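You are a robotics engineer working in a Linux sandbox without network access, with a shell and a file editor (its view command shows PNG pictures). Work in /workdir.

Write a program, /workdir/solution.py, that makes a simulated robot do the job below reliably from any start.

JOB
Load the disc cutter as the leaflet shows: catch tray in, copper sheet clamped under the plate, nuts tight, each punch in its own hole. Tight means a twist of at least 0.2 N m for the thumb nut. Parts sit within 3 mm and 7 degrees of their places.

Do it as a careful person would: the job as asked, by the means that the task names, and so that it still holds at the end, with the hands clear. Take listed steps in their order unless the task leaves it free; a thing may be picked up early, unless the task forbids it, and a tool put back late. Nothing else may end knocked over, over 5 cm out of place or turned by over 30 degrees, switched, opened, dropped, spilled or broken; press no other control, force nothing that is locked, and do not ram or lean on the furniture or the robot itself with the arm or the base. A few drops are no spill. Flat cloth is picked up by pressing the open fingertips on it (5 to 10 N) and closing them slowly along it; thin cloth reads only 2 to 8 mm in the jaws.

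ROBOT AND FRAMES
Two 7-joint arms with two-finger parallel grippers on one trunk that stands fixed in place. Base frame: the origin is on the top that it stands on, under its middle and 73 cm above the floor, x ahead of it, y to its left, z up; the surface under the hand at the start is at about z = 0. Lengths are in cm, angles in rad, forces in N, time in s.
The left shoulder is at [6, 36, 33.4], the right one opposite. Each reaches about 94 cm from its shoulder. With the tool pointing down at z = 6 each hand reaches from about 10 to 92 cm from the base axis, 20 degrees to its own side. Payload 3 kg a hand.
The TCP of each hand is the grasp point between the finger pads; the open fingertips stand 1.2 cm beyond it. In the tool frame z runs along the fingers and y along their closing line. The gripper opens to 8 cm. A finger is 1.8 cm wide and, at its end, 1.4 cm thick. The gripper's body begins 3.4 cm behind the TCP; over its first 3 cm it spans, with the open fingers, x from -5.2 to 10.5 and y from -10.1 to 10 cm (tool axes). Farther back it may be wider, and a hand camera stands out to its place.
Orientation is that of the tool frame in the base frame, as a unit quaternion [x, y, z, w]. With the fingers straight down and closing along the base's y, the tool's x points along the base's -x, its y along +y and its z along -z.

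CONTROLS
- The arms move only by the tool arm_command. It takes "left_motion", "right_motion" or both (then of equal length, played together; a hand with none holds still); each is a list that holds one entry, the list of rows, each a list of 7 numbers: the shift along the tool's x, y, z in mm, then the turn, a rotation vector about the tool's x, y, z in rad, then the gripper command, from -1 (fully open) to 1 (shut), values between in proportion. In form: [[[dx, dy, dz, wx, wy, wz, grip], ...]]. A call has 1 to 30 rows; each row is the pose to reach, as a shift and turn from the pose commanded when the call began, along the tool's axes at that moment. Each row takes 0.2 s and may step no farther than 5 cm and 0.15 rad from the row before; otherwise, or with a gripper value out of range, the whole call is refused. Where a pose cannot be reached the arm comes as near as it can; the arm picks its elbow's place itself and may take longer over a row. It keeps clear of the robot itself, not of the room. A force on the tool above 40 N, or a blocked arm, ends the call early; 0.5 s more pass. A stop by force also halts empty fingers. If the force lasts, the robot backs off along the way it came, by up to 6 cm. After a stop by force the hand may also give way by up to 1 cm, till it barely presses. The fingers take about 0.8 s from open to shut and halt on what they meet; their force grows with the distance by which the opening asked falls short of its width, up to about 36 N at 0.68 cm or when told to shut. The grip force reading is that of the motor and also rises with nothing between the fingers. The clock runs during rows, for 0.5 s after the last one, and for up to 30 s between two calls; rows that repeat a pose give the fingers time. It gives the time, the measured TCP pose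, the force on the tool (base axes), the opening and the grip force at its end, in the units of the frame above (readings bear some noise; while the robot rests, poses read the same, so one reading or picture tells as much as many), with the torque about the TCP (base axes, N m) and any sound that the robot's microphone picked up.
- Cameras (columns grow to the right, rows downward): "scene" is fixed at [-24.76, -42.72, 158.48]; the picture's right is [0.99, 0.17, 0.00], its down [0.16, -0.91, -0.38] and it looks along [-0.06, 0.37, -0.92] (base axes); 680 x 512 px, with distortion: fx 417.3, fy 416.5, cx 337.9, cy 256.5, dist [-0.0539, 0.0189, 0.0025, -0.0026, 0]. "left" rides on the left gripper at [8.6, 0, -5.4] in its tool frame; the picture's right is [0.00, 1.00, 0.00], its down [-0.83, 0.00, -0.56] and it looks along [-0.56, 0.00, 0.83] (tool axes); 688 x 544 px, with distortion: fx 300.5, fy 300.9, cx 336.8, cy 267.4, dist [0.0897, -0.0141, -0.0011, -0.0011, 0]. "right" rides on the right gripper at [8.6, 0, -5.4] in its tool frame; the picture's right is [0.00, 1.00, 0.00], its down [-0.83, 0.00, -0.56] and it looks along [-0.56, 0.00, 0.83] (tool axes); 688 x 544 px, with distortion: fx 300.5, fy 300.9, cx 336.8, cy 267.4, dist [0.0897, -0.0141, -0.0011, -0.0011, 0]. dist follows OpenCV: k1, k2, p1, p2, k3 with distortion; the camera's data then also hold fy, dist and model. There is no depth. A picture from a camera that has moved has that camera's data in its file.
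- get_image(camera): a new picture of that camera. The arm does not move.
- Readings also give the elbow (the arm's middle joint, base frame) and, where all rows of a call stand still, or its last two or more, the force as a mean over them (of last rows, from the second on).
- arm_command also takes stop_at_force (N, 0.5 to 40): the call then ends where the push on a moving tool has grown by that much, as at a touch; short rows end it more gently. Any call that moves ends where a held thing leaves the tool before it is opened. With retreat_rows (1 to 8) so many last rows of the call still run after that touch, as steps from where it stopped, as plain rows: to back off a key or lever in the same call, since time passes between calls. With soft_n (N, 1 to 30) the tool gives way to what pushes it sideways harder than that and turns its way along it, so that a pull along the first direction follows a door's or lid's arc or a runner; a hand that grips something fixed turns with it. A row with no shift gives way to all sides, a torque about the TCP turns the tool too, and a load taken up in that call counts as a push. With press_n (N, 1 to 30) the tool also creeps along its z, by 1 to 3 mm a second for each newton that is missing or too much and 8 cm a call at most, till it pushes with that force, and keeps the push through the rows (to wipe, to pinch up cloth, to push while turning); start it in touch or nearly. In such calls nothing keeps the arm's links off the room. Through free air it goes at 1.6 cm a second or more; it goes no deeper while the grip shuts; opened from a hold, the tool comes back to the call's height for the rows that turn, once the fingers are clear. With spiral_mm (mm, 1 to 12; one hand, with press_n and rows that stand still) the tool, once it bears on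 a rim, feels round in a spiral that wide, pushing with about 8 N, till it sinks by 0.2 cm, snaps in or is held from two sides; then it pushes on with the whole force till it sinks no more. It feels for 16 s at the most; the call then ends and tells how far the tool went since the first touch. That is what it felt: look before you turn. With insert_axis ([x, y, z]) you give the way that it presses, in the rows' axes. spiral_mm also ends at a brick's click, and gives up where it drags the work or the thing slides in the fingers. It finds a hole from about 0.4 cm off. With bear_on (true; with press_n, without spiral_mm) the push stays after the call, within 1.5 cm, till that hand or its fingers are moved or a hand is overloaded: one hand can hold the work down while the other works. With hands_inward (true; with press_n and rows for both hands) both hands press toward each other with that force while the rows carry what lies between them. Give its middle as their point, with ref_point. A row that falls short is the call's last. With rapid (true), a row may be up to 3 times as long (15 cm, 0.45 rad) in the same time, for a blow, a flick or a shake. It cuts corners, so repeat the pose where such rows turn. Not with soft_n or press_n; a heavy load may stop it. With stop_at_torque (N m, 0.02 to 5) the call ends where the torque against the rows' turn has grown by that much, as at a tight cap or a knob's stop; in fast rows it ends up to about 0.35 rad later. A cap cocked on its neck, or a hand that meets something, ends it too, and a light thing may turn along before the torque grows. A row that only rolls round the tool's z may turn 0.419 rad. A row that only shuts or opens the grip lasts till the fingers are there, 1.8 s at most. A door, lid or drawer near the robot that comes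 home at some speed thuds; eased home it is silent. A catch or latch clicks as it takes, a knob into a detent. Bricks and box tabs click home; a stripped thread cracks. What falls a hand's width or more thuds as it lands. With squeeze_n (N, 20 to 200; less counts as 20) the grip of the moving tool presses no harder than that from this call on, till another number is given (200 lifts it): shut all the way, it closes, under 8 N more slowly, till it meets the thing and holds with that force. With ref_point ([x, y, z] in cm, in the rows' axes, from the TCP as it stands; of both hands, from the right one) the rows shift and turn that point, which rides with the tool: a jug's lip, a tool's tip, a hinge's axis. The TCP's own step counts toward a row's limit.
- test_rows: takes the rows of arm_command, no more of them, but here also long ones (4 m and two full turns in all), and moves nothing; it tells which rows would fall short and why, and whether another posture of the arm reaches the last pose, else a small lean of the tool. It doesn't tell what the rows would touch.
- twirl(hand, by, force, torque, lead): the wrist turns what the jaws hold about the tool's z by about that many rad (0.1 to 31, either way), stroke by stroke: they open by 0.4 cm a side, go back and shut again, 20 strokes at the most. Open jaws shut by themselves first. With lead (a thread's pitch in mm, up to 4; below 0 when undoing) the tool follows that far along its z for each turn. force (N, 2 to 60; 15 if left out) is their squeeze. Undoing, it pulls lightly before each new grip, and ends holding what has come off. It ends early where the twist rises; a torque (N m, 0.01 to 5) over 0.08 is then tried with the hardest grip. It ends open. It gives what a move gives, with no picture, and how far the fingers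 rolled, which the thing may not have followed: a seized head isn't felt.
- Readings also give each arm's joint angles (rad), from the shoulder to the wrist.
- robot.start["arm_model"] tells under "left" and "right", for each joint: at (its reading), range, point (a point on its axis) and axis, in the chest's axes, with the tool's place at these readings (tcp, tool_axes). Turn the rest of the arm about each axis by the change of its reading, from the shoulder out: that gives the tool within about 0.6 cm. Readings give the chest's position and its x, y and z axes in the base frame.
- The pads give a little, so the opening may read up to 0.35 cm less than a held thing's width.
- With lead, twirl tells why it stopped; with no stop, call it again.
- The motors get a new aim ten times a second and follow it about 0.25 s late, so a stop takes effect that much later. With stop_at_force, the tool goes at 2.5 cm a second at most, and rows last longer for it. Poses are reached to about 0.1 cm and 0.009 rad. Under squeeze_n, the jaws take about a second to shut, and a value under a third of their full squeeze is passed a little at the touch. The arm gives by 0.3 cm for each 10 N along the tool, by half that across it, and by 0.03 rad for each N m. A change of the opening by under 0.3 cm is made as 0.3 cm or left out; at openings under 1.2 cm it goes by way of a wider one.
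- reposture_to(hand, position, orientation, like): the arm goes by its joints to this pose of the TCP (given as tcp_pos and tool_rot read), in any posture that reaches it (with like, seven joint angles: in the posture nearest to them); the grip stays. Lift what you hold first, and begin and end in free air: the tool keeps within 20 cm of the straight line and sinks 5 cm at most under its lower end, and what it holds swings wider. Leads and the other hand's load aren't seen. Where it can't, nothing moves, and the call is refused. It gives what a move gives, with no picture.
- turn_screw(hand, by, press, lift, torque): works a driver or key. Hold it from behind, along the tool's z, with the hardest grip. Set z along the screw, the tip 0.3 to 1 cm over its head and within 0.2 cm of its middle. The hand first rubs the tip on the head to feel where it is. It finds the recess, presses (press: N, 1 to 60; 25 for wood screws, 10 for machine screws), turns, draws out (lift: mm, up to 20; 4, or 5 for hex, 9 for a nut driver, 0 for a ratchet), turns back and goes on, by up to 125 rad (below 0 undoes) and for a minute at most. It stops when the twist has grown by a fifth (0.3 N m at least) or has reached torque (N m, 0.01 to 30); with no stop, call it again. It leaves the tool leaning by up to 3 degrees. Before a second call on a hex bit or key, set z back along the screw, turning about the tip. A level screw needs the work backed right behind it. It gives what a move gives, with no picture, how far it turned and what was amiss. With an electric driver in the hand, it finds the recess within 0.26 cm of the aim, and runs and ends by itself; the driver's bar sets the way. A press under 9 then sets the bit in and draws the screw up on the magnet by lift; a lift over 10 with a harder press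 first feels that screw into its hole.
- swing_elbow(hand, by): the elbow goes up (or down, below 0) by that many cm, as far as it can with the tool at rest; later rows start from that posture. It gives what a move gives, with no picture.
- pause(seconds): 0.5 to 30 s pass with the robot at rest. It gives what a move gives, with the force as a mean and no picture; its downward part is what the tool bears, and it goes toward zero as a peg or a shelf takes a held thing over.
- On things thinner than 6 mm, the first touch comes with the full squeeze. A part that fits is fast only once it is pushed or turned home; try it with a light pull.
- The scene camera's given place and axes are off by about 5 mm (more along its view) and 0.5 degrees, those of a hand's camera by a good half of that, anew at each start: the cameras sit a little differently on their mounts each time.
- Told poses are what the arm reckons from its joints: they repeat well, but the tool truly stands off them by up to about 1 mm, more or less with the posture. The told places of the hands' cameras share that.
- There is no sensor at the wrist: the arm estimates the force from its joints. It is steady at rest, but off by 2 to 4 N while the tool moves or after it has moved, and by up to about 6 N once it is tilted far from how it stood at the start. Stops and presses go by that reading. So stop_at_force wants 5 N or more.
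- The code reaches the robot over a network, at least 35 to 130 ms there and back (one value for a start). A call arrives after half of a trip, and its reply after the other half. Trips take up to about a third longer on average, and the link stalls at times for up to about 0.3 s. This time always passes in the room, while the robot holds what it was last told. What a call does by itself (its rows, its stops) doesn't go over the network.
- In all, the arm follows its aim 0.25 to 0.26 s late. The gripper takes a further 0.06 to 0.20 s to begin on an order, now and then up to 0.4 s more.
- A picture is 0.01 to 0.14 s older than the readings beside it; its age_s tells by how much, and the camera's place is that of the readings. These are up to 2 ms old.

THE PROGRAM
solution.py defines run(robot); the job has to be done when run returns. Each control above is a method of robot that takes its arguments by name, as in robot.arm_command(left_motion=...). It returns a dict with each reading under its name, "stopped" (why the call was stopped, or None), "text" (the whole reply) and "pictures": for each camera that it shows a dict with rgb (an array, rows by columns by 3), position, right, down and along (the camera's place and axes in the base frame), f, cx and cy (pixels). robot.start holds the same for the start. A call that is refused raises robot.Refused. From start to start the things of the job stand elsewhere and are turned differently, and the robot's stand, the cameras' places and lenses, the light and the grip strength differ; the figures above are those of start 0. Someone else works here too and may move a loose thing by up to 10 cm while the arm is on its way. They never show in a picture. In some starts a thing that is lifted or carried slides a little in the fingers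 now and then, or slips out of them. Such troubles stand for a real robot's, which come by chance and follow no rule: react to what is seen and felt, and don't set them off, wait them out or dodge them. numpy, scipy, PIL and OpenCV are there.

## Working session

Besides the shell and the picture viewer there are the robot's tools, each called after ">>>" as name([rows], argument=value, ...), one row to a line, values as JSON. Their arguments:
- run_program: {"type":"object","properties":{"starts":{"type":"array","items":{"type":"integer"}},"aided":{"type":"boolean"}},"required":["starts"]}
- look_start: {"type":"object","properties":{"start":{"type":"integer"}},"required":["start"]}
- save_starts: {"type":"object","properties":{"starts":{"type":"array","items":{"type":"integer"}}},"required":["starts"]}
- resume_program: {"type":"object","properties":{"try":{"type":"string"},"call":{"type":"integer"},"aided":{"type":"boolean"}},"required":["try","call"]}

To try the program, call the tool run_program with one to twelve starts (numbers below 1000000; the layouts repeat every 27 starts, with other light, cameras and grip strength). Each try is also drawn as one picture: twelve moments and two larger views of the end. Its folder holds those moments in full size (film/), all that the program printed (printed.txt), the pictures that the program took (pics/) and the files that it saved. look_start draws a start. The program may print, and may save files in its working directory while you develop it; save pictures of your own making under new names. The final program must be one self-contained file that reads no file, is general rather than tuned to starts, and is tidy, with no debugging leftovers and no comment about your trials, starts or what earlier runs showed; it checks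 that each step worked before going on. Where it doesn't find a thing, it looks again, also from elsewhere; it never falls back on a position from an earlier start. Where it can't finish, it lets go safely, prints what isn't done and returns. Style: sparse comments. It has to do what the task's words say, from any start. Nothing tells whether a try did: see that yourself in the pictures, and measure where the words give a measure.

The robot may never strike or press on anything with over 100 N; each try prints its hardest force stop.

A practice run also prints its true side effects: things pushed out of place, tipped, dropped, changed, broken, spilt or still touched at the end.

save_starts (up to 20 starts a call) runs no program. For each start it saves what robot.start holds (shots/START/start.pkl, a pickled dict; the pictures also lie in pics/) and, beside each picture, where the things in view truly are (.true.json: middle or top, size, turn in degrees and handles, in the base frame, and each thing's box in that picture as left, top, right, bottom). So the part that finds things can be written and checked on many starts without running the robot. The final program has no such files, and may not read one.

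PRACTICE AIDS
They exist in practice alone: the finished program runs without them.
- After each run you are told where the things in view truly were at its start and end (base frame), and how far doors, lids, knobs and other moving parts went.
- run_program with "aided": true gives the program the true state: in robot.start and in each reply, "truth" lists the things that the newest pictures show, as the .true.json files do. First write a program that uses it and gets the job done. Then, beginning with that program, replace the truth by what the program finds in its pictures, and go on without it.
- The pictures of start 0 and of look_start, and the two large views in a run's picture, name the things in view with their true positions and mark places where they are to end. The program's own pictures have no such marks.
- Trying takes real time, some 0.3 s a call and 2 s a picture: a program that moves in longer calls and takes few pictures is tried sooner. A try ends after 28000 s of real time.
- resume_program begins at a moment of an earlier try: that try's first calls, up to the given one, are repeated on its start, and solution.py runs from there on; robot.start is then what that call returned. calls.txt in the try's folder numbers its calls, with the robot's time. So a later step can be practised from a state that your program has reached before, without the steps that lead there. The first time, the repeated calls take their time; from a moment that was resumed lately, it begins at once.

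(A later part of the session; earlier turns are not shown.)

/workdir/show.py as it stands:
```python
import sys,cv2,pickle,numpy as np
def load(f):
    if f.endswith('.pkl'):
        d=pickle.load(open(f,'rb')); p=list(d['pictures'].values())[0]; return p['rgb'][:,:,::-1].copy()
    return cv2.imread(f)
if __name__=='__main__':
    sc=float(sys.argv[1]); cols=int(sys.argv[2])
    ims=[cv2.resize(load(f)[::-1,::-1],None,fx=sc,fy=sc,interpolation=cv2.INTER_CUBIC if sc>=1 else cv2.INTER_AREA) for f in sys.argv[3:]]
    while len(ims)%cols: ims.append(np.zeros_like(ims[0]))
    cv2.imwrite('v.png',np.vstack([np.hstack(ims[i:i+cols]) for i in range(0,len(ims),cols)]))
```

View /workdir/v.png

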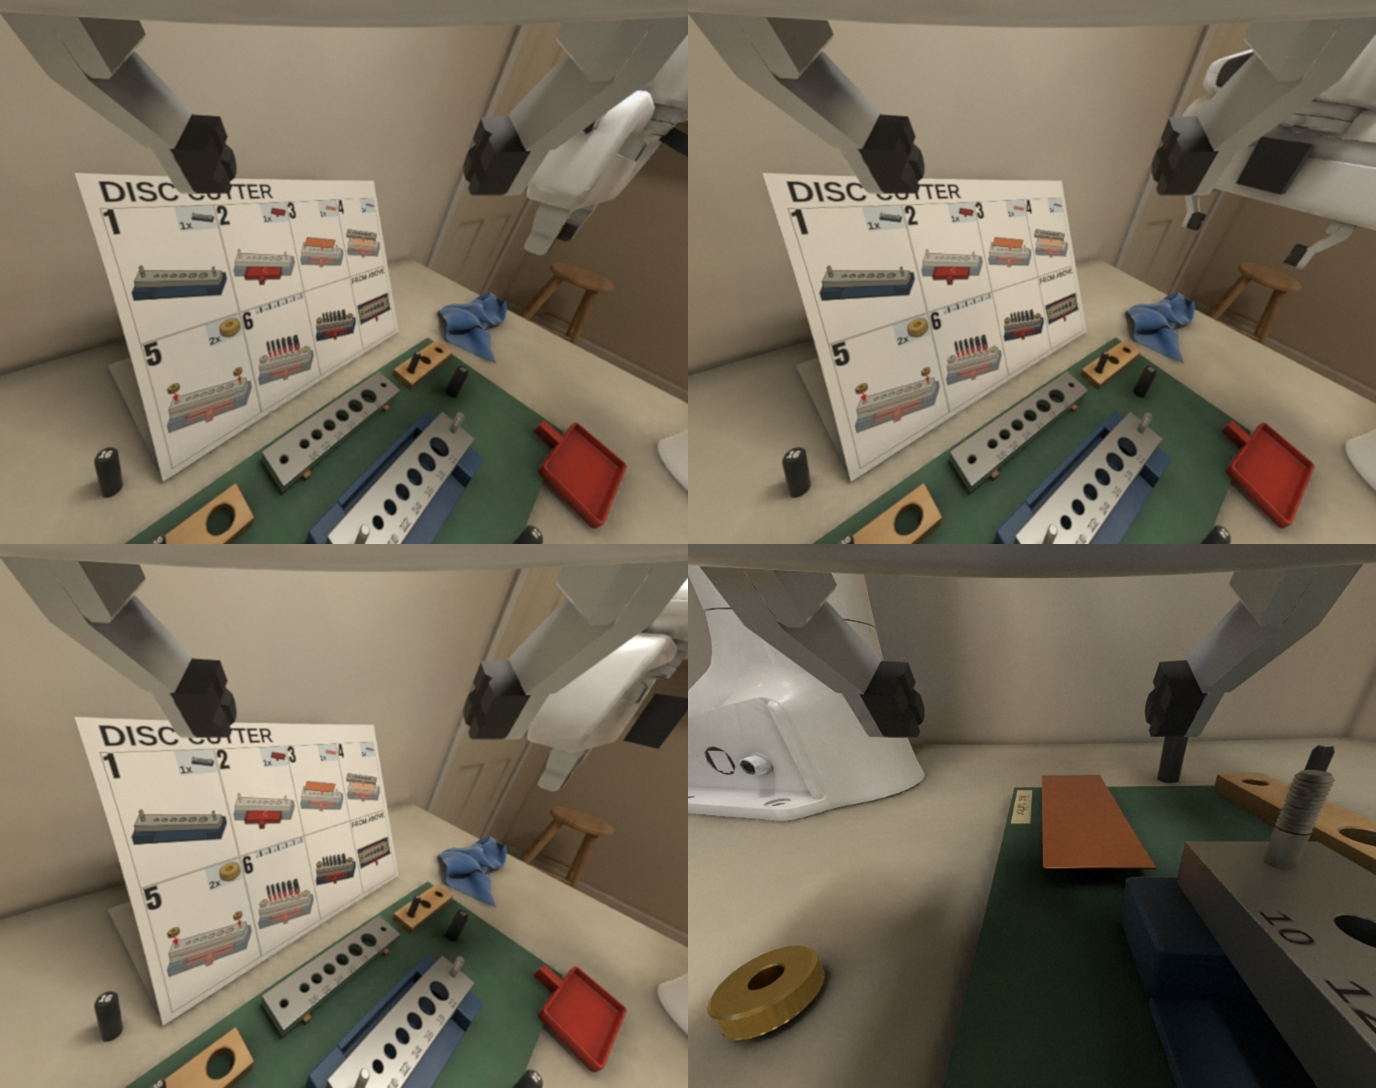

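View /workdir/runs/005_start3/film.png

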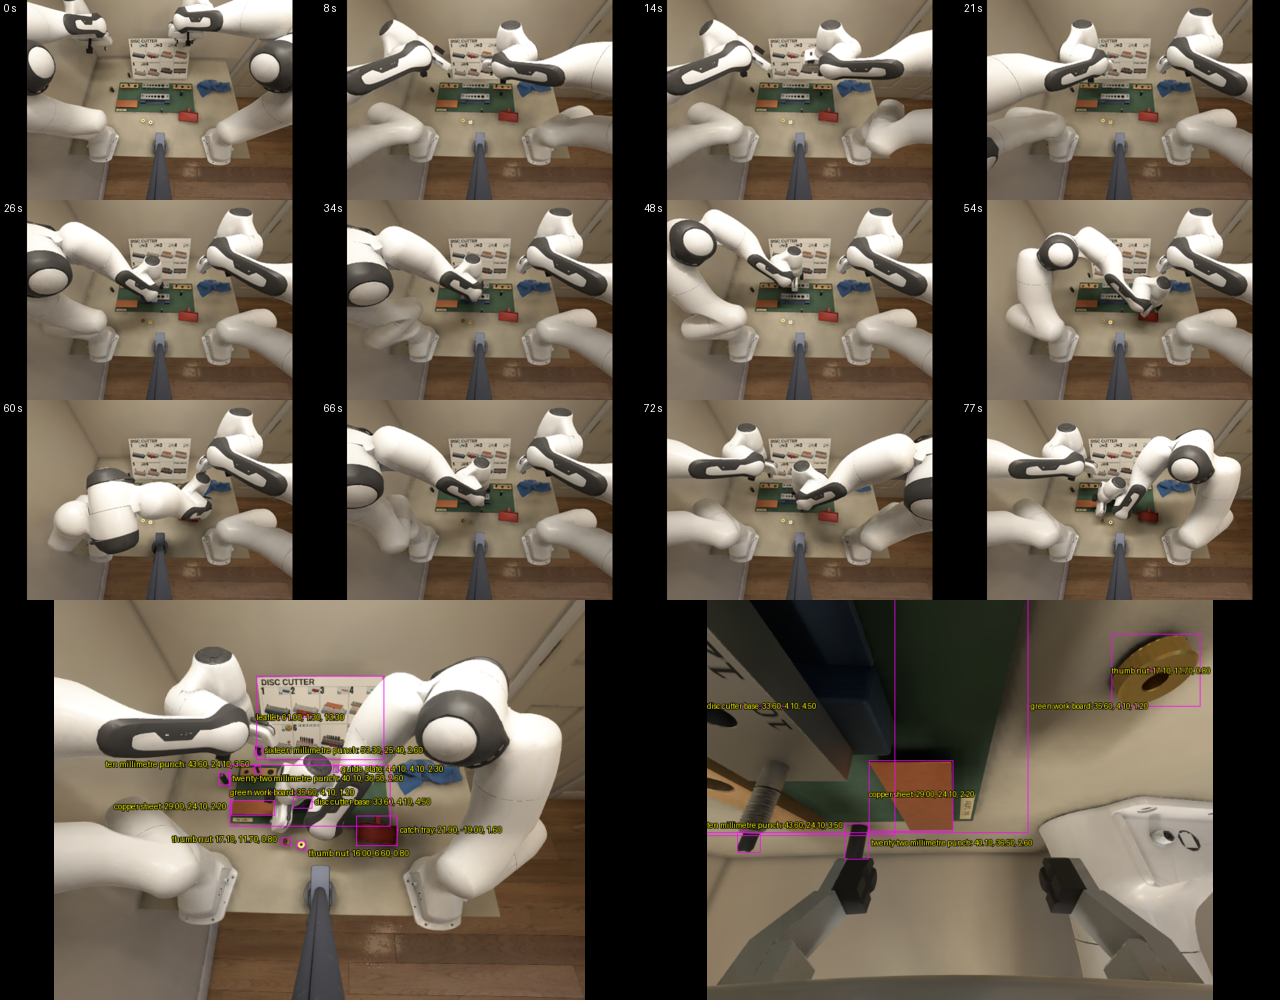

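```bash
cd /workdir; R=runs/005_start3; python3 show.py 0.8 3 $R/snap_b0.pkl $R/snap_b1.pkl $R/snap_b3.pkl $R/snap_b6.pkl $R/snap_b8.pkl $R/snap_t0.pkl $R/snap_t1.pkl $R/snap_t3.pkl $R/snap_n1.pkl
```

```text
(no output)
```

View /workdir/v.png

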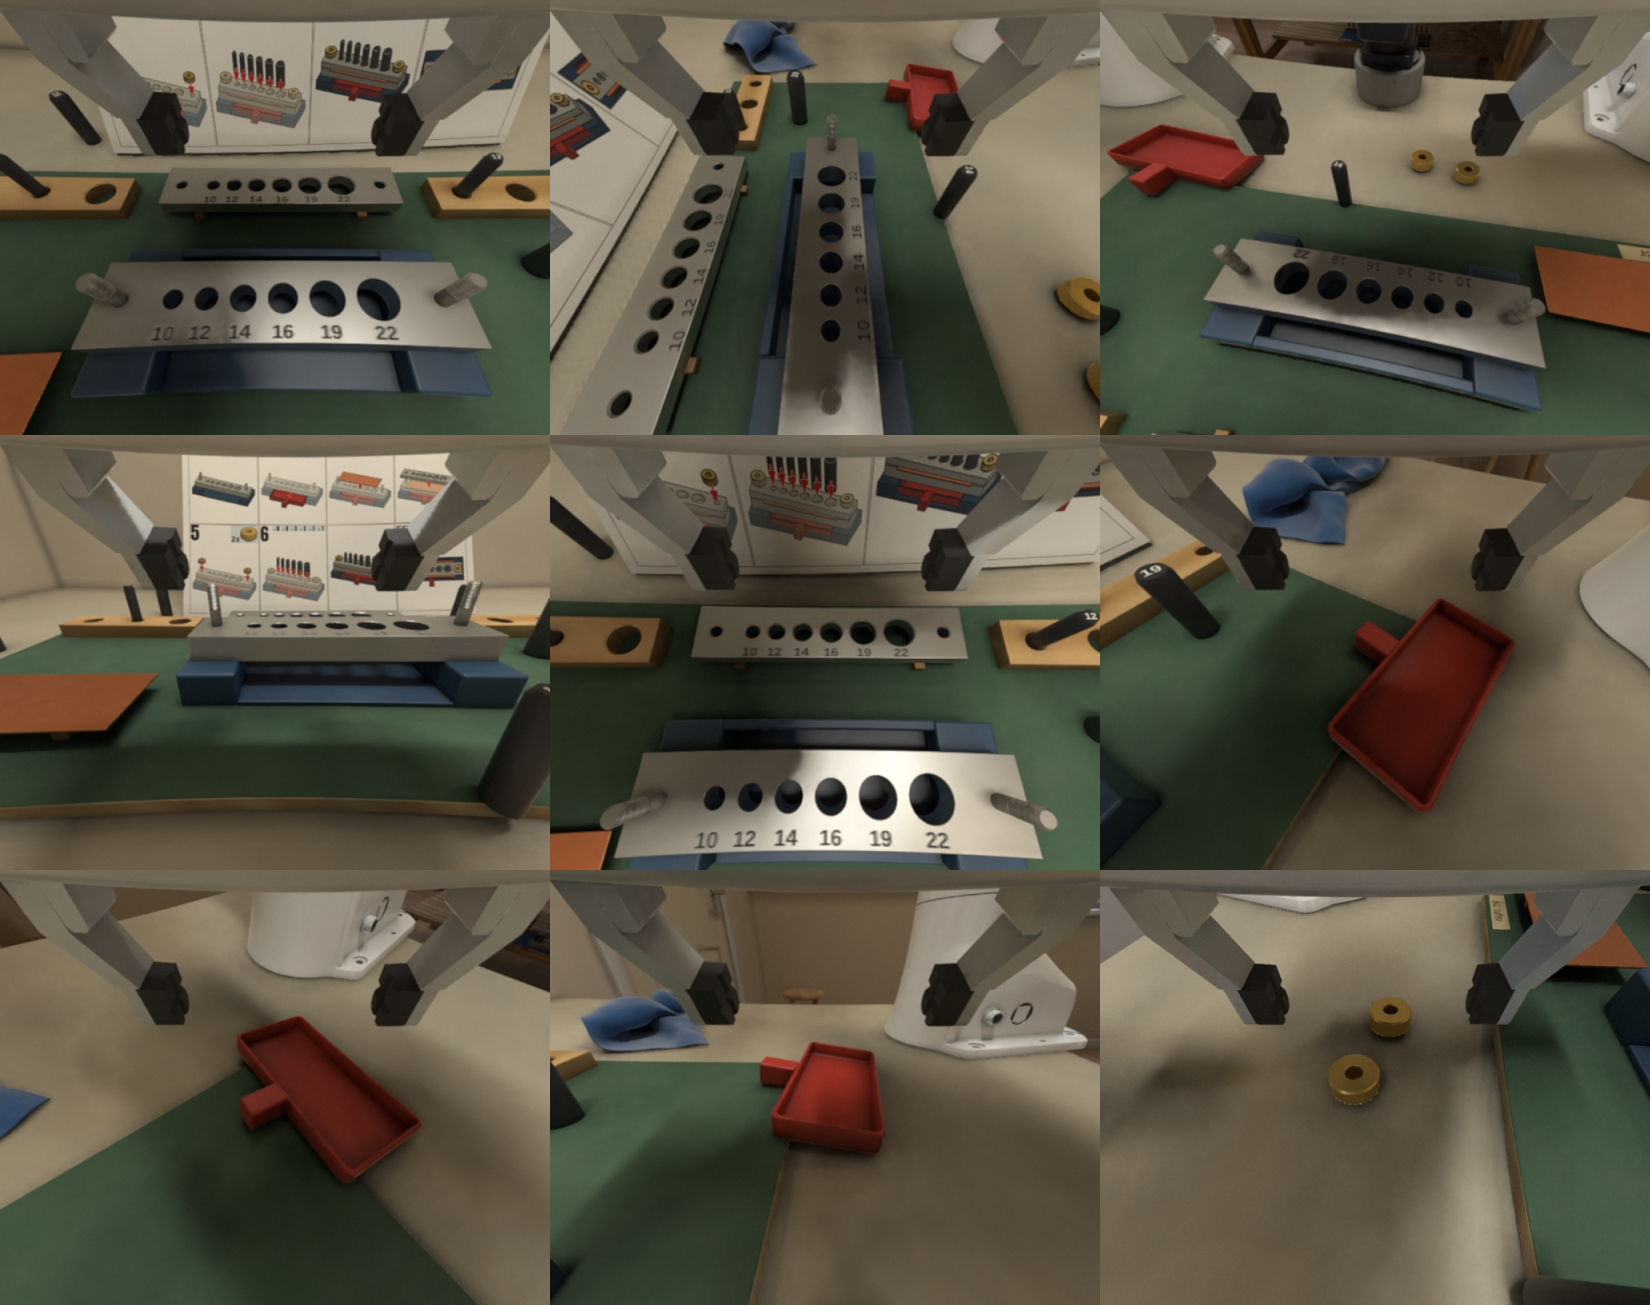

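```bash
cd /workdir; cat > dev.py <<'E'
import pickle, math, cv2, numpy as np
from scipy.spatial.transform import Rotation as Rot
from scipy.optimize import least_squares
class V:
    def __init__(s, p):
        s.rgb = p['rgb']; s.pos = np.array(p['position'], float)
        A = np.array([p['right'], p['down'], p['along']], float).T
        u, _, vt = np.linalg.svd(A); s.A = u @ vt
        s.K = np.array([[p['f'], 0, p['cx']], [0, p['fy'], p['cy']], [0, 0, 1]]); s.d = np.array(p['dist'], float)
        s.c = np.zeros(6)
    def frame(s, c=None):
        c = s.c if c is None else c
        return s.pos + s.A @ c[:3], s.A @ Rot.from_rotvec(c[3:]).as_matrix()
    def proj(s, P, c=None):
        o, A = s.frame(c)
        Q = (np.asarray(P, float) - o) @ A
        x, y = Q[..., 0] / Q[..., 2], Q[..., 1] / Q[..., 2]
        r = x * x + y * y; k1, k2, p1, p2, k3 = s.d
        g = 1 + r * (k1 + r * (k2 + r * k3))
        return np.stack([s.K[0, 0] * (x * g + 2 * p1 * x * y + p2 * (r + 2 * x * x)) + s.K[0, 2], s.K[1, 1] * (y * g + p1 * (r + 2 * y * y) + 2 * p2 * x * y) + s.K[1, 2]], -1)
    def ray(s, uv):
        o, A = s.frame()
        n = cv2.undistortPointsIter(np.asarray(uv, float).reshape(-1, 1, 2), s.K, s.d, None, None, (3, 30, 1e-9)).reshape(-1, 2)
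        return o, np.c_[n, np.ones(len(n))] @ A.T
    def hit(s, uv, z):
        o, d = s.ray(uv); return o + d * ((z - o[2]) / d[:, 2:3])
    def ortho(s, x0, x1, y0, y1, z, ppc):
        xs = np.arange(x1, x0, -1 / ppc); ys = np.arange(y1, y0, -1 / ppc)
        P = np.stack([*np.meshgrid(xs, ys, indexing='ij'), np.full((len(xs), len(ys)), z)], -1)
        uv = s.proj(P).astype(np.float32)
        return cv2.remap(s.rgb, uv[..., 0], uv[..., 1], cv2.INTER_CUBIC)
def snap(run, n):
    d = pickle.load(open(f'{run}/snap_{n}.pkl', 'rb')); v = V(list(d['pictures'].values())[0]); v.state = d['state']; v.hand = d['hand']; v.truth = d.get('truth'); return v
def save(im, f='v.png'): cv2.imwrite(f, np.ascontiguousarray(im[:, :, ::-1]))
E
cat > k1.py <<'E'
from dev import *
st=pickle.load(open('shots/3/start.pkl','rb'))
def fk(m,q):
    R=np.eye(3);t=np.zeros(3);pts=[]
    for p,a,d in zip(m['point'],m['axis'],np.array(q)-m['at']):
        p=np.array(p);a=np.array(a)/np.linalg.norm(a);pts.append(R@p+t)
        Q=Rot.from_rotvec(a*d).as_matrix(); t=R@(p-Q@p)+t;R=R@Q
    return R@np.array(m['tcp'])+t+[0,0,33.42],R@np.array(m['tool_axes']).T,np.array(pts)+[0,0,33.42]
for h in('left','right'):
    m=st['arm_model'][h]; p,R,pts=fk(m,np.zeros(7)); print(h,p.round(2),R.round(3),pts.round(2))
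    for i in range(7):
        q=np.zeros(7);q[i]=.01;print(i,(Rot.from_matrix(fk(m,q)[1]@R.T).as_rotvec()*100).round(2))
for n in 'h0 b0 b3 b6 t2 t3 n0 c0'.split():
    v=snap('runs/005_start3',n);s=v.state;h=v.hand
    p,R,pts=fk(st['arm_model'][h],s[h+'_joint angles'])
    T=Rot.from_quat(s[h+'_tool_rot']).as_matrix()
    print(n,(p-s[h+'_tcp_pos']).round(2),Rot.from_matrix(R.T@T).as_rotvec().round(3),(pts[3]-s[h+'_elbow']).round(2),'cam',(T.T@(v.pos-s[h+'_tcp_pos'])).round(2),(T.T@v.A)[:,2].round(4))
v=snap('runs/004_start3','top')
save(v.ortho(-5,85,-20,70,0,10))
E
python3 k1.py
```

```text
left [ -2.81  36.   124.13] [[ 1.  0. -0.]
 [-0.  1.  0.]
 [ 0. -0.  1.]] [[  6.    36.    33.42]
 [  6.    36.    33.42]
 [  6.    36.    65.03]
 [ 14.25  35.99  65.03]
 [  5.99  36.   103.43]
 [  5.99  36.   103.43]
 [ -2.81  36.01 114.13]]
0 [-0. -0. -1.]
1 [0. 1. 0.]
2 [-0.  0. -1.]
3 [ 0.  1. -0.]
4 [ 0. -0. -1.]
5 [ 0.  1. -0.]
6 [ 0. -0. -1.]
right [ -2.81 -36.   124.11] [[ 1. -0. -0.]
 [ 0.  1.  0.]
 [ 0. -0.  1.]] [[  6.   -36.    33.42]
 [  6.   -36.    33.42]
 [  6.   -36.    65.02]
 [ 14.25 -36.    65.02]
 [  6.   -36.   103.41]
 [  6.   -36.   103.41]
 [ -2.81 -36.   114.11]]
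0 [-0.  0.  1.]
1 [-0.  1.  0.]
2 [0. 0. 1.]
3 [-0.  1. -0.]
4 [-0. -0.  1.]
5 [-0.  1.  0.]
6 [-0.  0.  1.]
h0 [-0.02 -0.03  0.05] [ 0.002  0.002 -0.003] [-0.03 -0.03  0.  ] cam [ 8.71  0.02 -5.55] [-0.5638  0.0013  0.8259]
b0 [ 0.   -0.03  0.04] [-0.001  0.001 -0.   ] [ 0.01 -0.02  0.03] cam [ 8.68  0.12 -5.51] [-5.639e-01 -6.000e-04  8.258e-01]
b3 [-0.01 -0.02  0.04] [-0.001 -0.001  0.001] [ 0.04 -0.01 -0.02] cam [ 8.56 -0.14 -5.54] [-5.609e-01 -8.000e-04  8.279e-01]
b6 [ 0.01  0.03 -0.01] [ 0.001 -0.001 -0.   ] [ 0.03 -0.04 -0.01] cam [ 8.64  0.09 -5.53] [-5.624e-01  2.000e-04  8.269e-01]
t2 [-0.05 -0.07  0.08] [-0.002 -0.001 -0.001] [-0.05 -0.01  0.01] cam [ 8.71  0.12 -5.53] [-5.630e-01  1.000e-04  8.265e-01]
t3 [-0.04 -0.03  0.04] [-0.001 -0.001  0.   ] [-0.03  0.    0.  ] cam [ 8.68 -0.08 -5.56] [-5.607e-01 -2.000e-04  8.280e-01]
n0 [ 0.   -0.01  0.03] [-0.002 -0.     0.001] [-0.03 -0.08 -0.01] cam [ 8.58  0.07 -5.34] [-0.5631 -0.001   0.8264]
c0 [ 0.02 -0.01  0.09] [-0.002  0.001  0.001] [-0.06 -0.01 -0.01] cam [ 8.63  0.07 -5.35] [-5.632e-01 -8.000e-04  8.263e-01]
```

View /workdir/v.png

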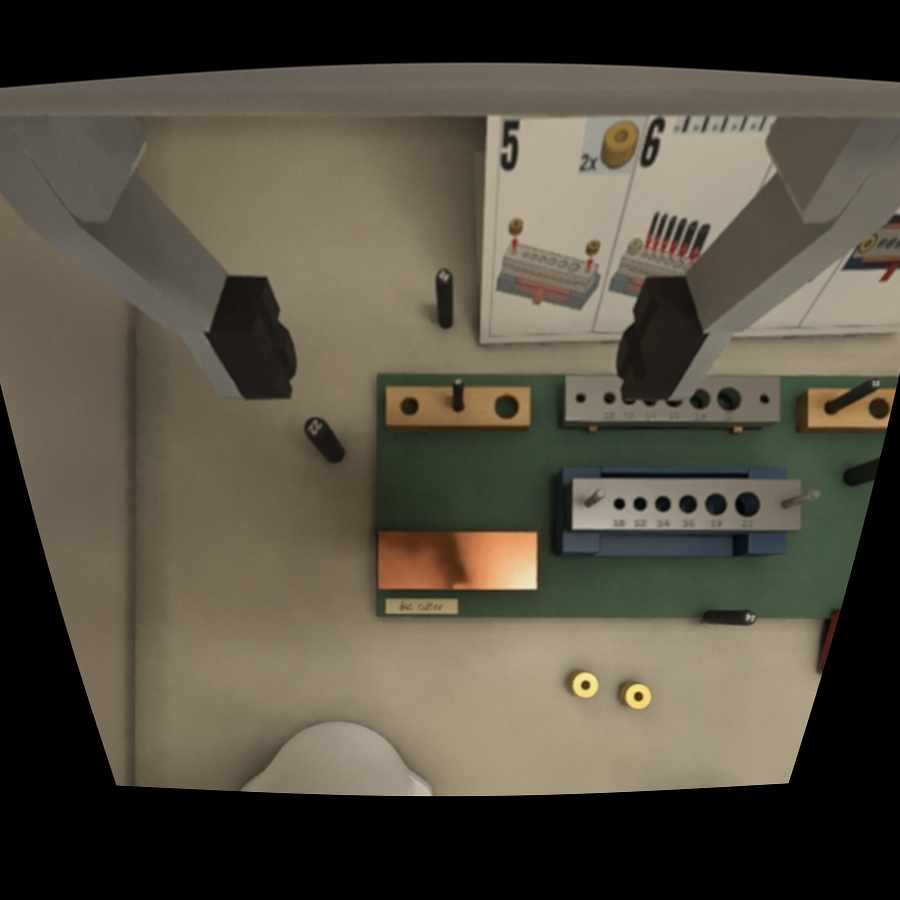

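```bash
cd /workdir; cat >> dev.py <<'E'
from scipy.ndimage import map_coordinates
def circ(c, r, n=24):
    a = np.linspace(0, 2 * np.pi, n, endpoint=False)
    e = np.c_[np.cos(a), np.sin(a), 0 * a]
    return np.stack([np.array(c) + r * e, np.array(c) + r * e + .01 * np.c_[-e[:, 1], e[:, 0], 0 * a]], 1)
def line(a, b, n):
    a, b = np.array(a, float), np.array(b, float); t = (np.arange(n)[:, None] + .5) / n
    p = a + (b - a) * t; return np.stack([p, p + .01 * (b - a) / np.linalg.norm(b - a)], 1)
def edges(v, E, rng, c=None):
    uv = v.proj(E, c); p = uv[:, 0]; t = uv[:, 1] - p; t /= np.linalg.norm(t, axis=1, keepdims=True); n = np.c_[-t[:, 1], t[:, 0]]
    s = np.arange(-rng - 1, rng + 1.01, .5)
    if not hasattr(v, 'g'): v.g = cv2.GaussianBlur(v.rgb.astype(np.float32), (0, 0), .7)
    pr = 0
    for k in (-1, 0, 1):
        q = (p[:, None] + k * t[:, None] + s[None, :, None] * n[:, None]).astype(np.float32)
        pr = pr + cv2.remap(v.g, q[..., 0], q[..., 1], cv2.INTER_LINEAR) / 3
    g = np.linalg.norm(pr[:, 2:] - pr[:, :-2], axis=2); s = s[1:-1]
    i = np.argmax(g[:, 1:-1] * (1 - .3 * (s[1:-1] / rng) ** 2), 1) + 1; j = np.arange(len(i))
    a, b, cc = g[j, i - 1], g[j, i], g[j, i + 1]
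    ok = (b >= a) & (b >= cc) & (b > 2.5) & (p[:, 0] > 8) & (p[:, 0] < 680) & (p[:, 1] > 8) & (p[:, 1] < 345)
    off = s[i] + .25 * (a - cc) / np.minimum(a - 2 * b + cc, -1e-6)
    return p + n * off[:, None], n, ok
def fit(views, model, x0, prior, rngs, cams=True):
    nx = len(x0); x = np.r_[x0, views[0].c]; x00 = np.r_[x0, np.zeros(6)]; sig = np.r_[prior, [.3] * 3, [.006] * 3]
    for rng in rngs:
        obs = [edges(v, model(x[:nx]), rng, x[nx:] if cams else None) for v in views]
        def res(y):
            E = model(y[:nx])[:, 0]
            return np.concatenate([((v.proj(E[ok], y[nx:] if cams else None) - m[ok]) * n[ok]).sum(1) for v, (m, n, ok) in zip(views, obs)] + [(y - x00) / sig * .5])
        r = least_squares(res, x, loss='cauchy', f_scale=max(.4, rng / 5), x_scale=sig); x = r.x
    print('rms', np.median(abs(r.fun)).round(3), [int(o[2].sum()) for o in obs])
    if cams:
        for v in views: v.c = x[nx:]
    return x[:nx], x[nx:]
def draw(v, E, sc=2):
    im = cv2.resize(v.rgb, None, fx=sc, fy=sc, interpolation=cv2.INTER_CUBIC)
    for p in v.proj(E[:, 0] if E.ndim == 3 else E):
        if abs(p).max() < 3000: cv2.circle(im, tuple(((p + .5) * sc - .5).round().astype(int).tolist()), 1, (0, 255, 0), -1)
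    return im
E
cat > g1.py <<'E'
from dev import *
R='runs/005_start3'
save(np.vstack([snap(R,n).ortho(28,39,-8,16,4.5,40) for n in ('b0','b1','b3')]))
E
python3 g1.py
```

```text
(no output)
```

View /workdir/v.png

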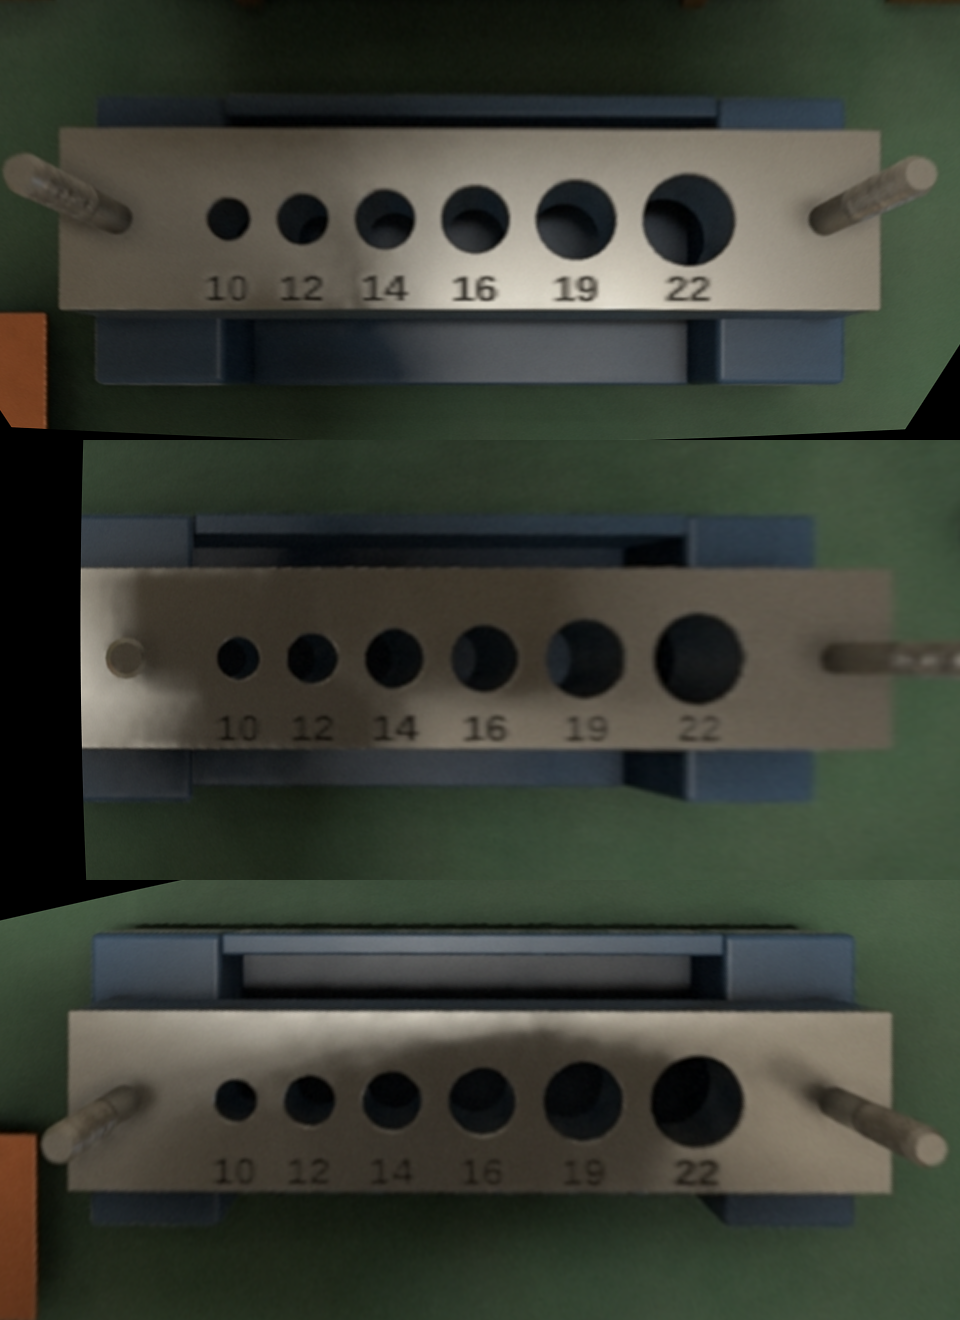

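```bash
cd /workdir; cat > g2.py <<'E'
from dev import *
R='runs/005_start3'
vs=[snap(R,'b%d'%i) for i in (0,1,2,3,4,5,7,8)]
HY=np.array([5.9,4.1,2.1,-.1,-2.55,-5.3]);HR=np.array([1,1.2,1.4,1.6,1.9,2.2])/2
def rect(a,b,z,n=30,m=8,x0=0): return [line([x0-a,-b,z],[x0-a,b,z],n),line([x0+a,-b,z],[x0+a,b,z],n),line([x0-a,-b,z],[x0+a,-b,z],m),line([x0-a,b,z],[x0+a,b,z],m)]
def place(E,x): return np.concatenate(E)@Rot.from_euler('z',x[2]).as_matrix().T+[x[0],x[1],0]
def die(x):
    z=x[3]
    return place([circ([x[4],y,z],r) for y,r in zip(x[5:11],x[11:17])]+rect(x[17],x[18],z),x)
x,c=fit(vs,die,np.r_[33.6,4.1,0,4.7,0,HY,HR,2.2,10],np.r_[1,1,.1,1,[.2]*15],[8,5,3,2,2])
print(x.round(3),c.round(4))
for v in vs:
    v0=v.c
    y,_=fit([v],lambda p:die(np.r_[p,x[4:]]),x[:4],[1,1,.1,1],[3,2,2],cams=False); print(y.round(3))
vp=[snap(R,'b%d'%i) for i in (0,1,8,9,7)]
for v in vp: v.c=c
def plate(x):
    z=x[3]
    return place([circ([x[4],y,z],r) for y,r in zip(x[5:13],x[13:21])]+rect(x[21],x[22],z),x)
p,_=fit(vp,plate,np.r_[44.1,4.1,0,2.9,0,HY,8.6,-8.6,HR+.08,.5,.5,2.1,10],np.r_[1,1,.1,1,[.2]*19],[4,3,2,2],cams=False)
print(p.round(3))
pickle.dump(c,open('c3.pkl','wb'))
save(np.vstack([vp[2].ortho(41,47,-7,15,p[3],50),vp[3].ortho(41,47,-7,15,p[3],50),vs[0].ortho(28,39,-7,15,3.1,50)]))
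E
python3 g2.py
```

```text
rms 0.206 [195, 173, 89, 199, 161, 184, 200, 186]
[ 3.3502e+01  4.1580e+00  1.0000e-03  5.0890e+00 -4.0000e-03  5.8850e+00
  4.0910e+00  2.0900e+00 -9.6000e-02 -2.5520e+00 -5.3080e+00  5.0800e-01
  6.0900e-01  7.0900e-01  8.1200e-01  9.6800e-01  1.1230e+00  2.2000e+00
  9.9830e+00] [-0.0016  0.1525 -0.1095 -0.002  -0.0031 -0.0042]
rms 0.205 [198]
[3.3502e+01 4.1690e+00 1.0000e-03 5.0690e+00]
rms 0.151 [165]
[33.493  4.151 -0.     5.076]
rms 0.315 [91]
[33.495  4.176  0.     5.081]
rms 0.183 [189]
[33.512  4.158  0.     5.137]
rms 0.148 [174]
[33.523  4.148  0.     5.099]
rms 0.11 [191]
[3.3503e+01 4.1560e+00 1.0000e-03 5.0860e+00]
rms 0.166 [184]
[33.483  4.149  0.     5.11 ]
rms 0.321 [182]
[3.3513e+01 4.1500e+00 1.0000e-03 5.0990e+00]
rms 0.177 [230, 206, 237, 187, 0]
[ 4.4025e+01  4.1570e+00  1.0000e-03  2.8100e+00 -3.7000e-02  5.8800e+00
  4.0890e+00  2.0970e+00 -1.1300e-01 -2.5590e+00 -5.3140e+00  8.5740e+00
 -8.6100e+00  5.1100e-01  6.1600e-01  7.2100e-01  8.1900e-01  9.7100e-01
  1.1230e+00  4.1400e-01  4.1300e-01  2.1150e+00  1.0054e+01]
```

View /workdir/v.png

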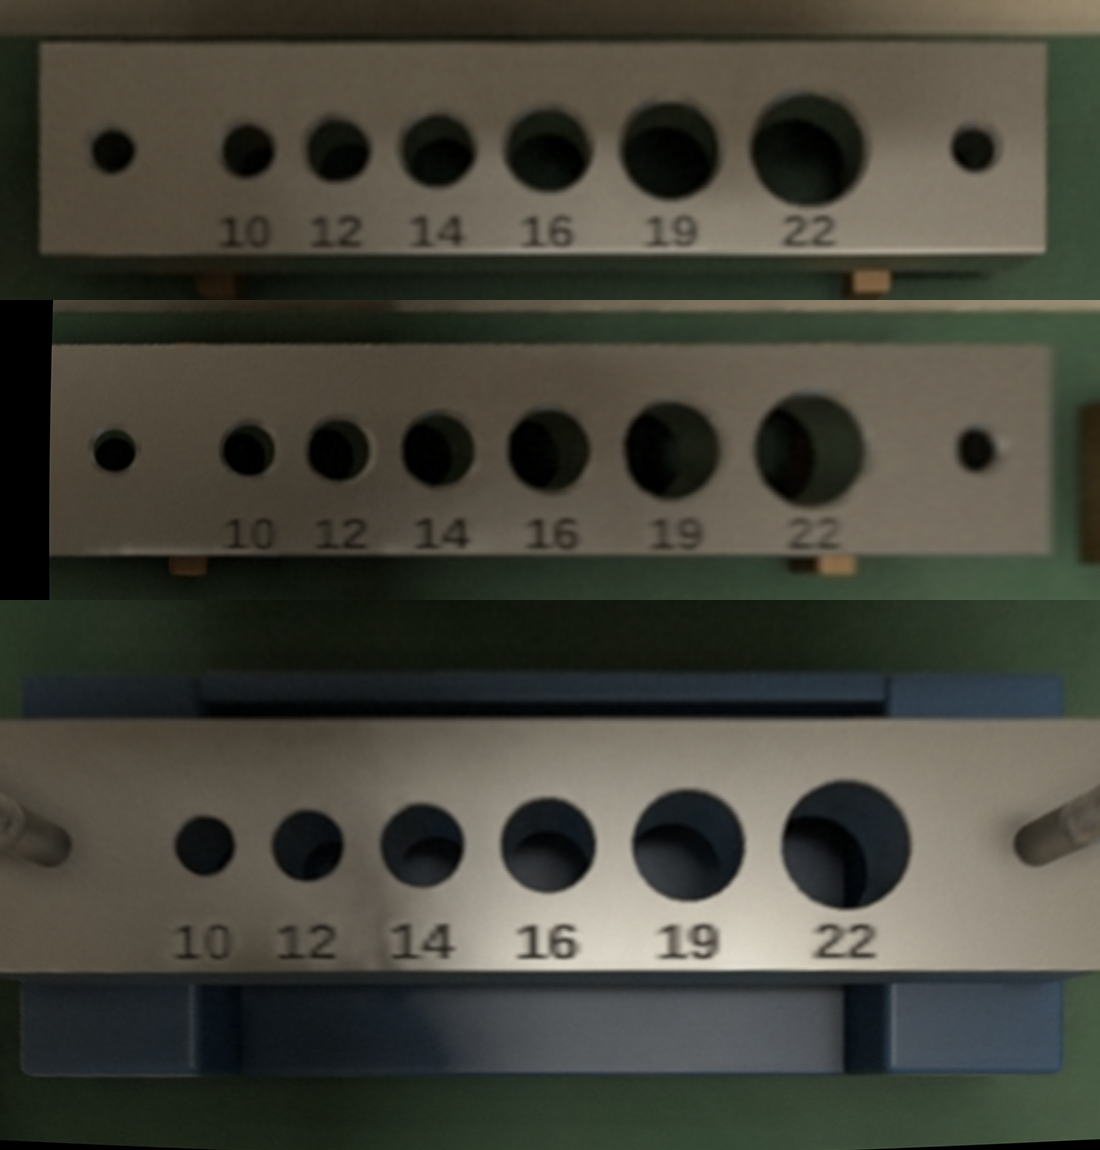

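```bash
cd /workdir; cat > g3.py <<'E'
from dev import *
R='runs/005_start3'
c=pickle.load(open('c3.pkl','rb'))
vs=[snap(R,'t%d'%i) for i in range(4)]
for v in vs: v.c=c
def crop(v,P,w,h,sc):
    u=v.proj(np.array(P,float)); M=np.array([[-sc,0,w/2+sc*u[0]],[0,-sc,h/2+sc*u[1]]]); return cv2.warpAffine(v.rgb,M,(w,h),flags=cv2.INTER_CUBIC)
b6=snap(R,'b6');b6.c=c
g=lambda im:(255*(im/255.)**.65).astype(np.uint8)
save(g(np.vstack([np.hstack([crop(vs[3],[22,-19,2],600,400,3),crop(vs[1],[22,-19,2],600,400,2.2)]),np.hstack([crop(b6,[30,10,2.5],600,400,4),crop(b6,[33.5,12.7,6.5],300,400,5),crop(snap(R,'c0'),[17.1,11.7,.8],300,400,2)]),
 np.hstack([crop(snap(R,'b3'),[16.5,9,.8],600,300,5),crop(snap(R,'n1'),[16.5,9,.8],600,300,2)])])))
E
python3 g3.py
```

```text
(no output)
```

View /workdir/v.png

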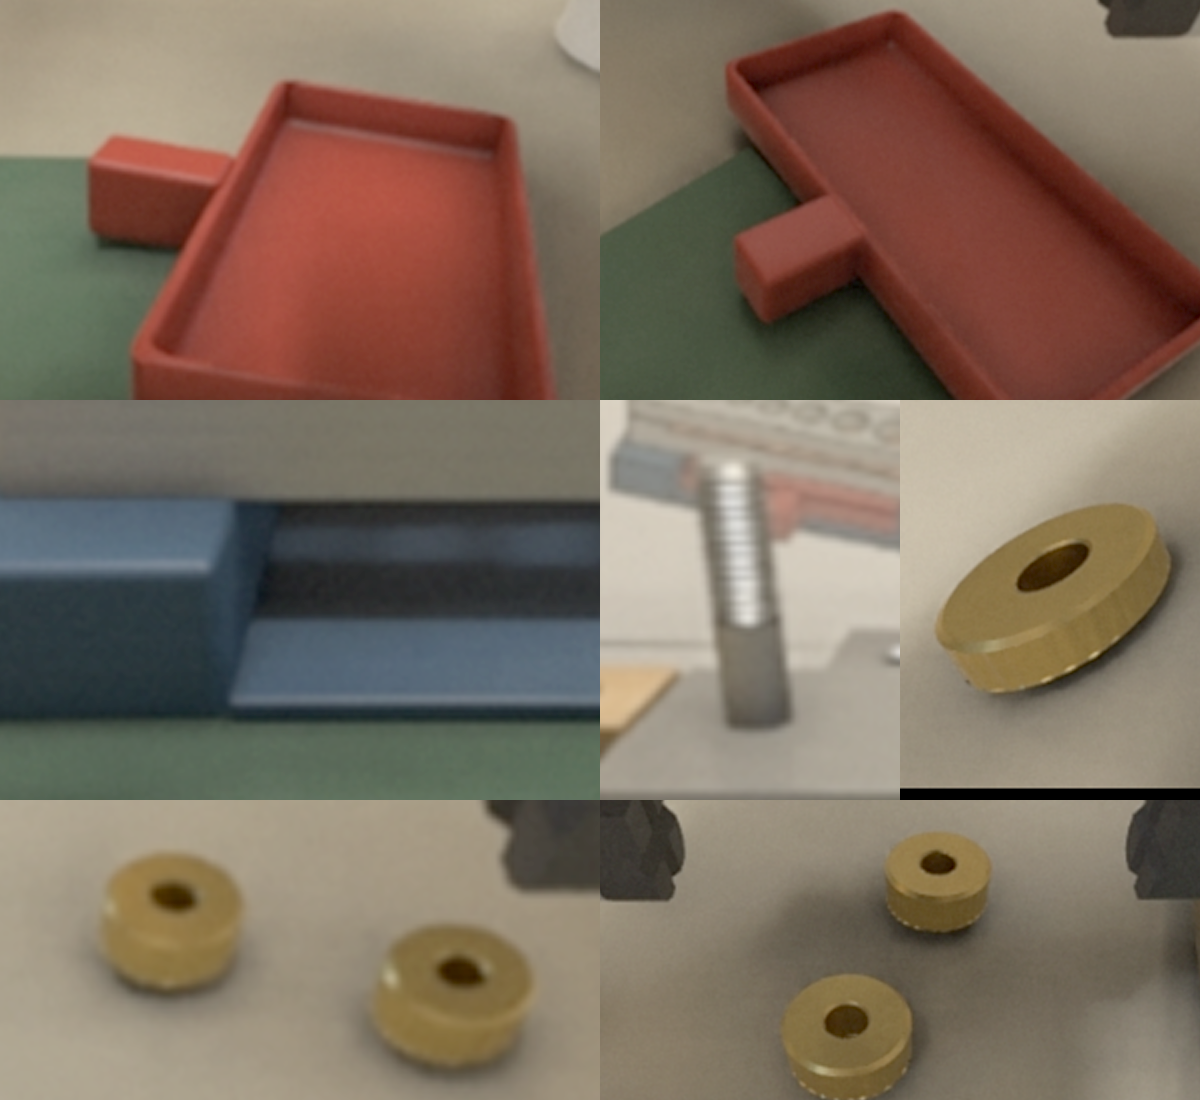

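```bash
cd /workdir; cat > g4.py <<'E'
from dev import *
R='runs/005_start3'
c=pickle.load(open('c3.pkl','rb'))
vs=[snap(R,'t%d'%i) for i in range(4)]
for v in vs: v.c=c
# silhouette-based: boxes
def boxpts(x0,x1,y0,y1,z0,z1): return np.array([[x,y,z] for x in(x0,x1) for y in(y0,y1) for z in(z0,z1)])
def pose(x,P): return P@(Rot.from_rotvec([x[3],x[4],0])*Rot.from_euler('z',x[5])).as_matrix().T+x[:3]
def parts(x):
    a,b,h,hl,hw,hz0,hz1=x[6:13]
    return [pose(x,boxpts(-a,a,-b,b,0,h)),pose(x,boxpts(-a-hl,-a,-hw,hw,hz0,hz1))]
cs=[]
for v in vs:
    f=cv2.resize(v.rgb,None,fx=3,fy=3,interpolation=cv2.INTER_CUBIC).astype(float)
    red=(f[...,0]-f[...,1])/(f[...,0]+f[...,1]+10)
    m=((red>.2)&(f[...,2]>.45*f[...,1])).astype(np.uint8); n,l,st,_=cv2.connectedComponentsWithStats(m)
    u=(v.proj(np.array([21,-19,1.5]))*3).astype(int); m=(l==l[u[1],u[0]]).astype(np.uint8)
    k=max(cv2.findContours(m,cv2.RETR_EXTERNAL,cv2.CHAIN_APPROX_NONE)[0],key=len)[::12,0]; cs.append((k+.5)/3-.5)
def res(x):
    out=[]
    for v,k in zip(vs,cs):
        o,d=v.ray(k); _,A=v.frame(); q=(d@A); q=q[:,:2]/q[:,2:]*300
        ds=[]
        for P in parts(x):
            Q=(P-o)@A; Q=Q[:,:2]/Q[:,2:]*300
            h=Q[cv2.convexHull(Q.astype(np.float32),returnPoints=False)[:,0]]; e=np.roll(h,-1,0)-h; n=np.c_[e[:,1],-e[:,0]]/np.linalg.norm(e,axis=1)[:,None]
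            ds.append(((q[:,None]-h)*n).sum(2).max(1))
        out.append(np.min(ds,0))
    return np.concatenate(out)
x0=np.r_[20.7,-19,.5,0,-.14,np.radians(174),3.4,6.6,1.6,2.5,.7,.1,1.8]
r=least_squares(res,x0,loss='soft_l1',f_scale=2);r=least_squares(res,r.x,loss='cauchy',f_scale=.5)
print(r.x.round(3),np.median(abs(r.fun)))
b6=snap(R,'b6');b6.c=c
def un(px,py):  # crop coords -> pixel
    u=b6.proj(np.array([30,10,2.5])); return [u[0]-(px-300)/4,u[1]-(py-400-200)/4]
for name,(px,py),xx in [('floor top',(400,698),29.5),('floor bottom',(400,717),29.5),('foot top',(100,570),29.5),('die bottom',(400,502),31.3),('foot inner',(232,700),29.5),('foot inner top',(210,570),29.5)]:
    o,d=b6.ray([un(px,py)]); print(name,(o+d[0]*(xx-o[0])/d[0,0]).round(2))
for n,uvs in (('leaf',None),):
    pass
v=snap('runs/004_start3','leafa'); save(np.vstack([v.ortho(38,80,-25,60,0,12),snap(R,'b1').ortho(0,50,-65,20,0,12)]))
E
python3 g4.py
```

```text
[ 2.0619e+01 -1.8757e+01  5.8800e-01  3.0000e-03 -1.5100e-01  3.0360e+00
  3.2660e+00  6.5060e+00  1.5790e+00  2.6630e+00  7.7100e-01 -1.8000e-02
  1.6590e+00] 0.4555187630330657
floor top [29.5   8.71  1.34]
floor bottom [29.5   8.72  1.04]
foot top [29.5  12.34  3.24]
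die bottom [31.3   8.74  3.25]
foot inner [29.5  10.87  1.31]
foot inner top [29.5  11.01  3.23]
```

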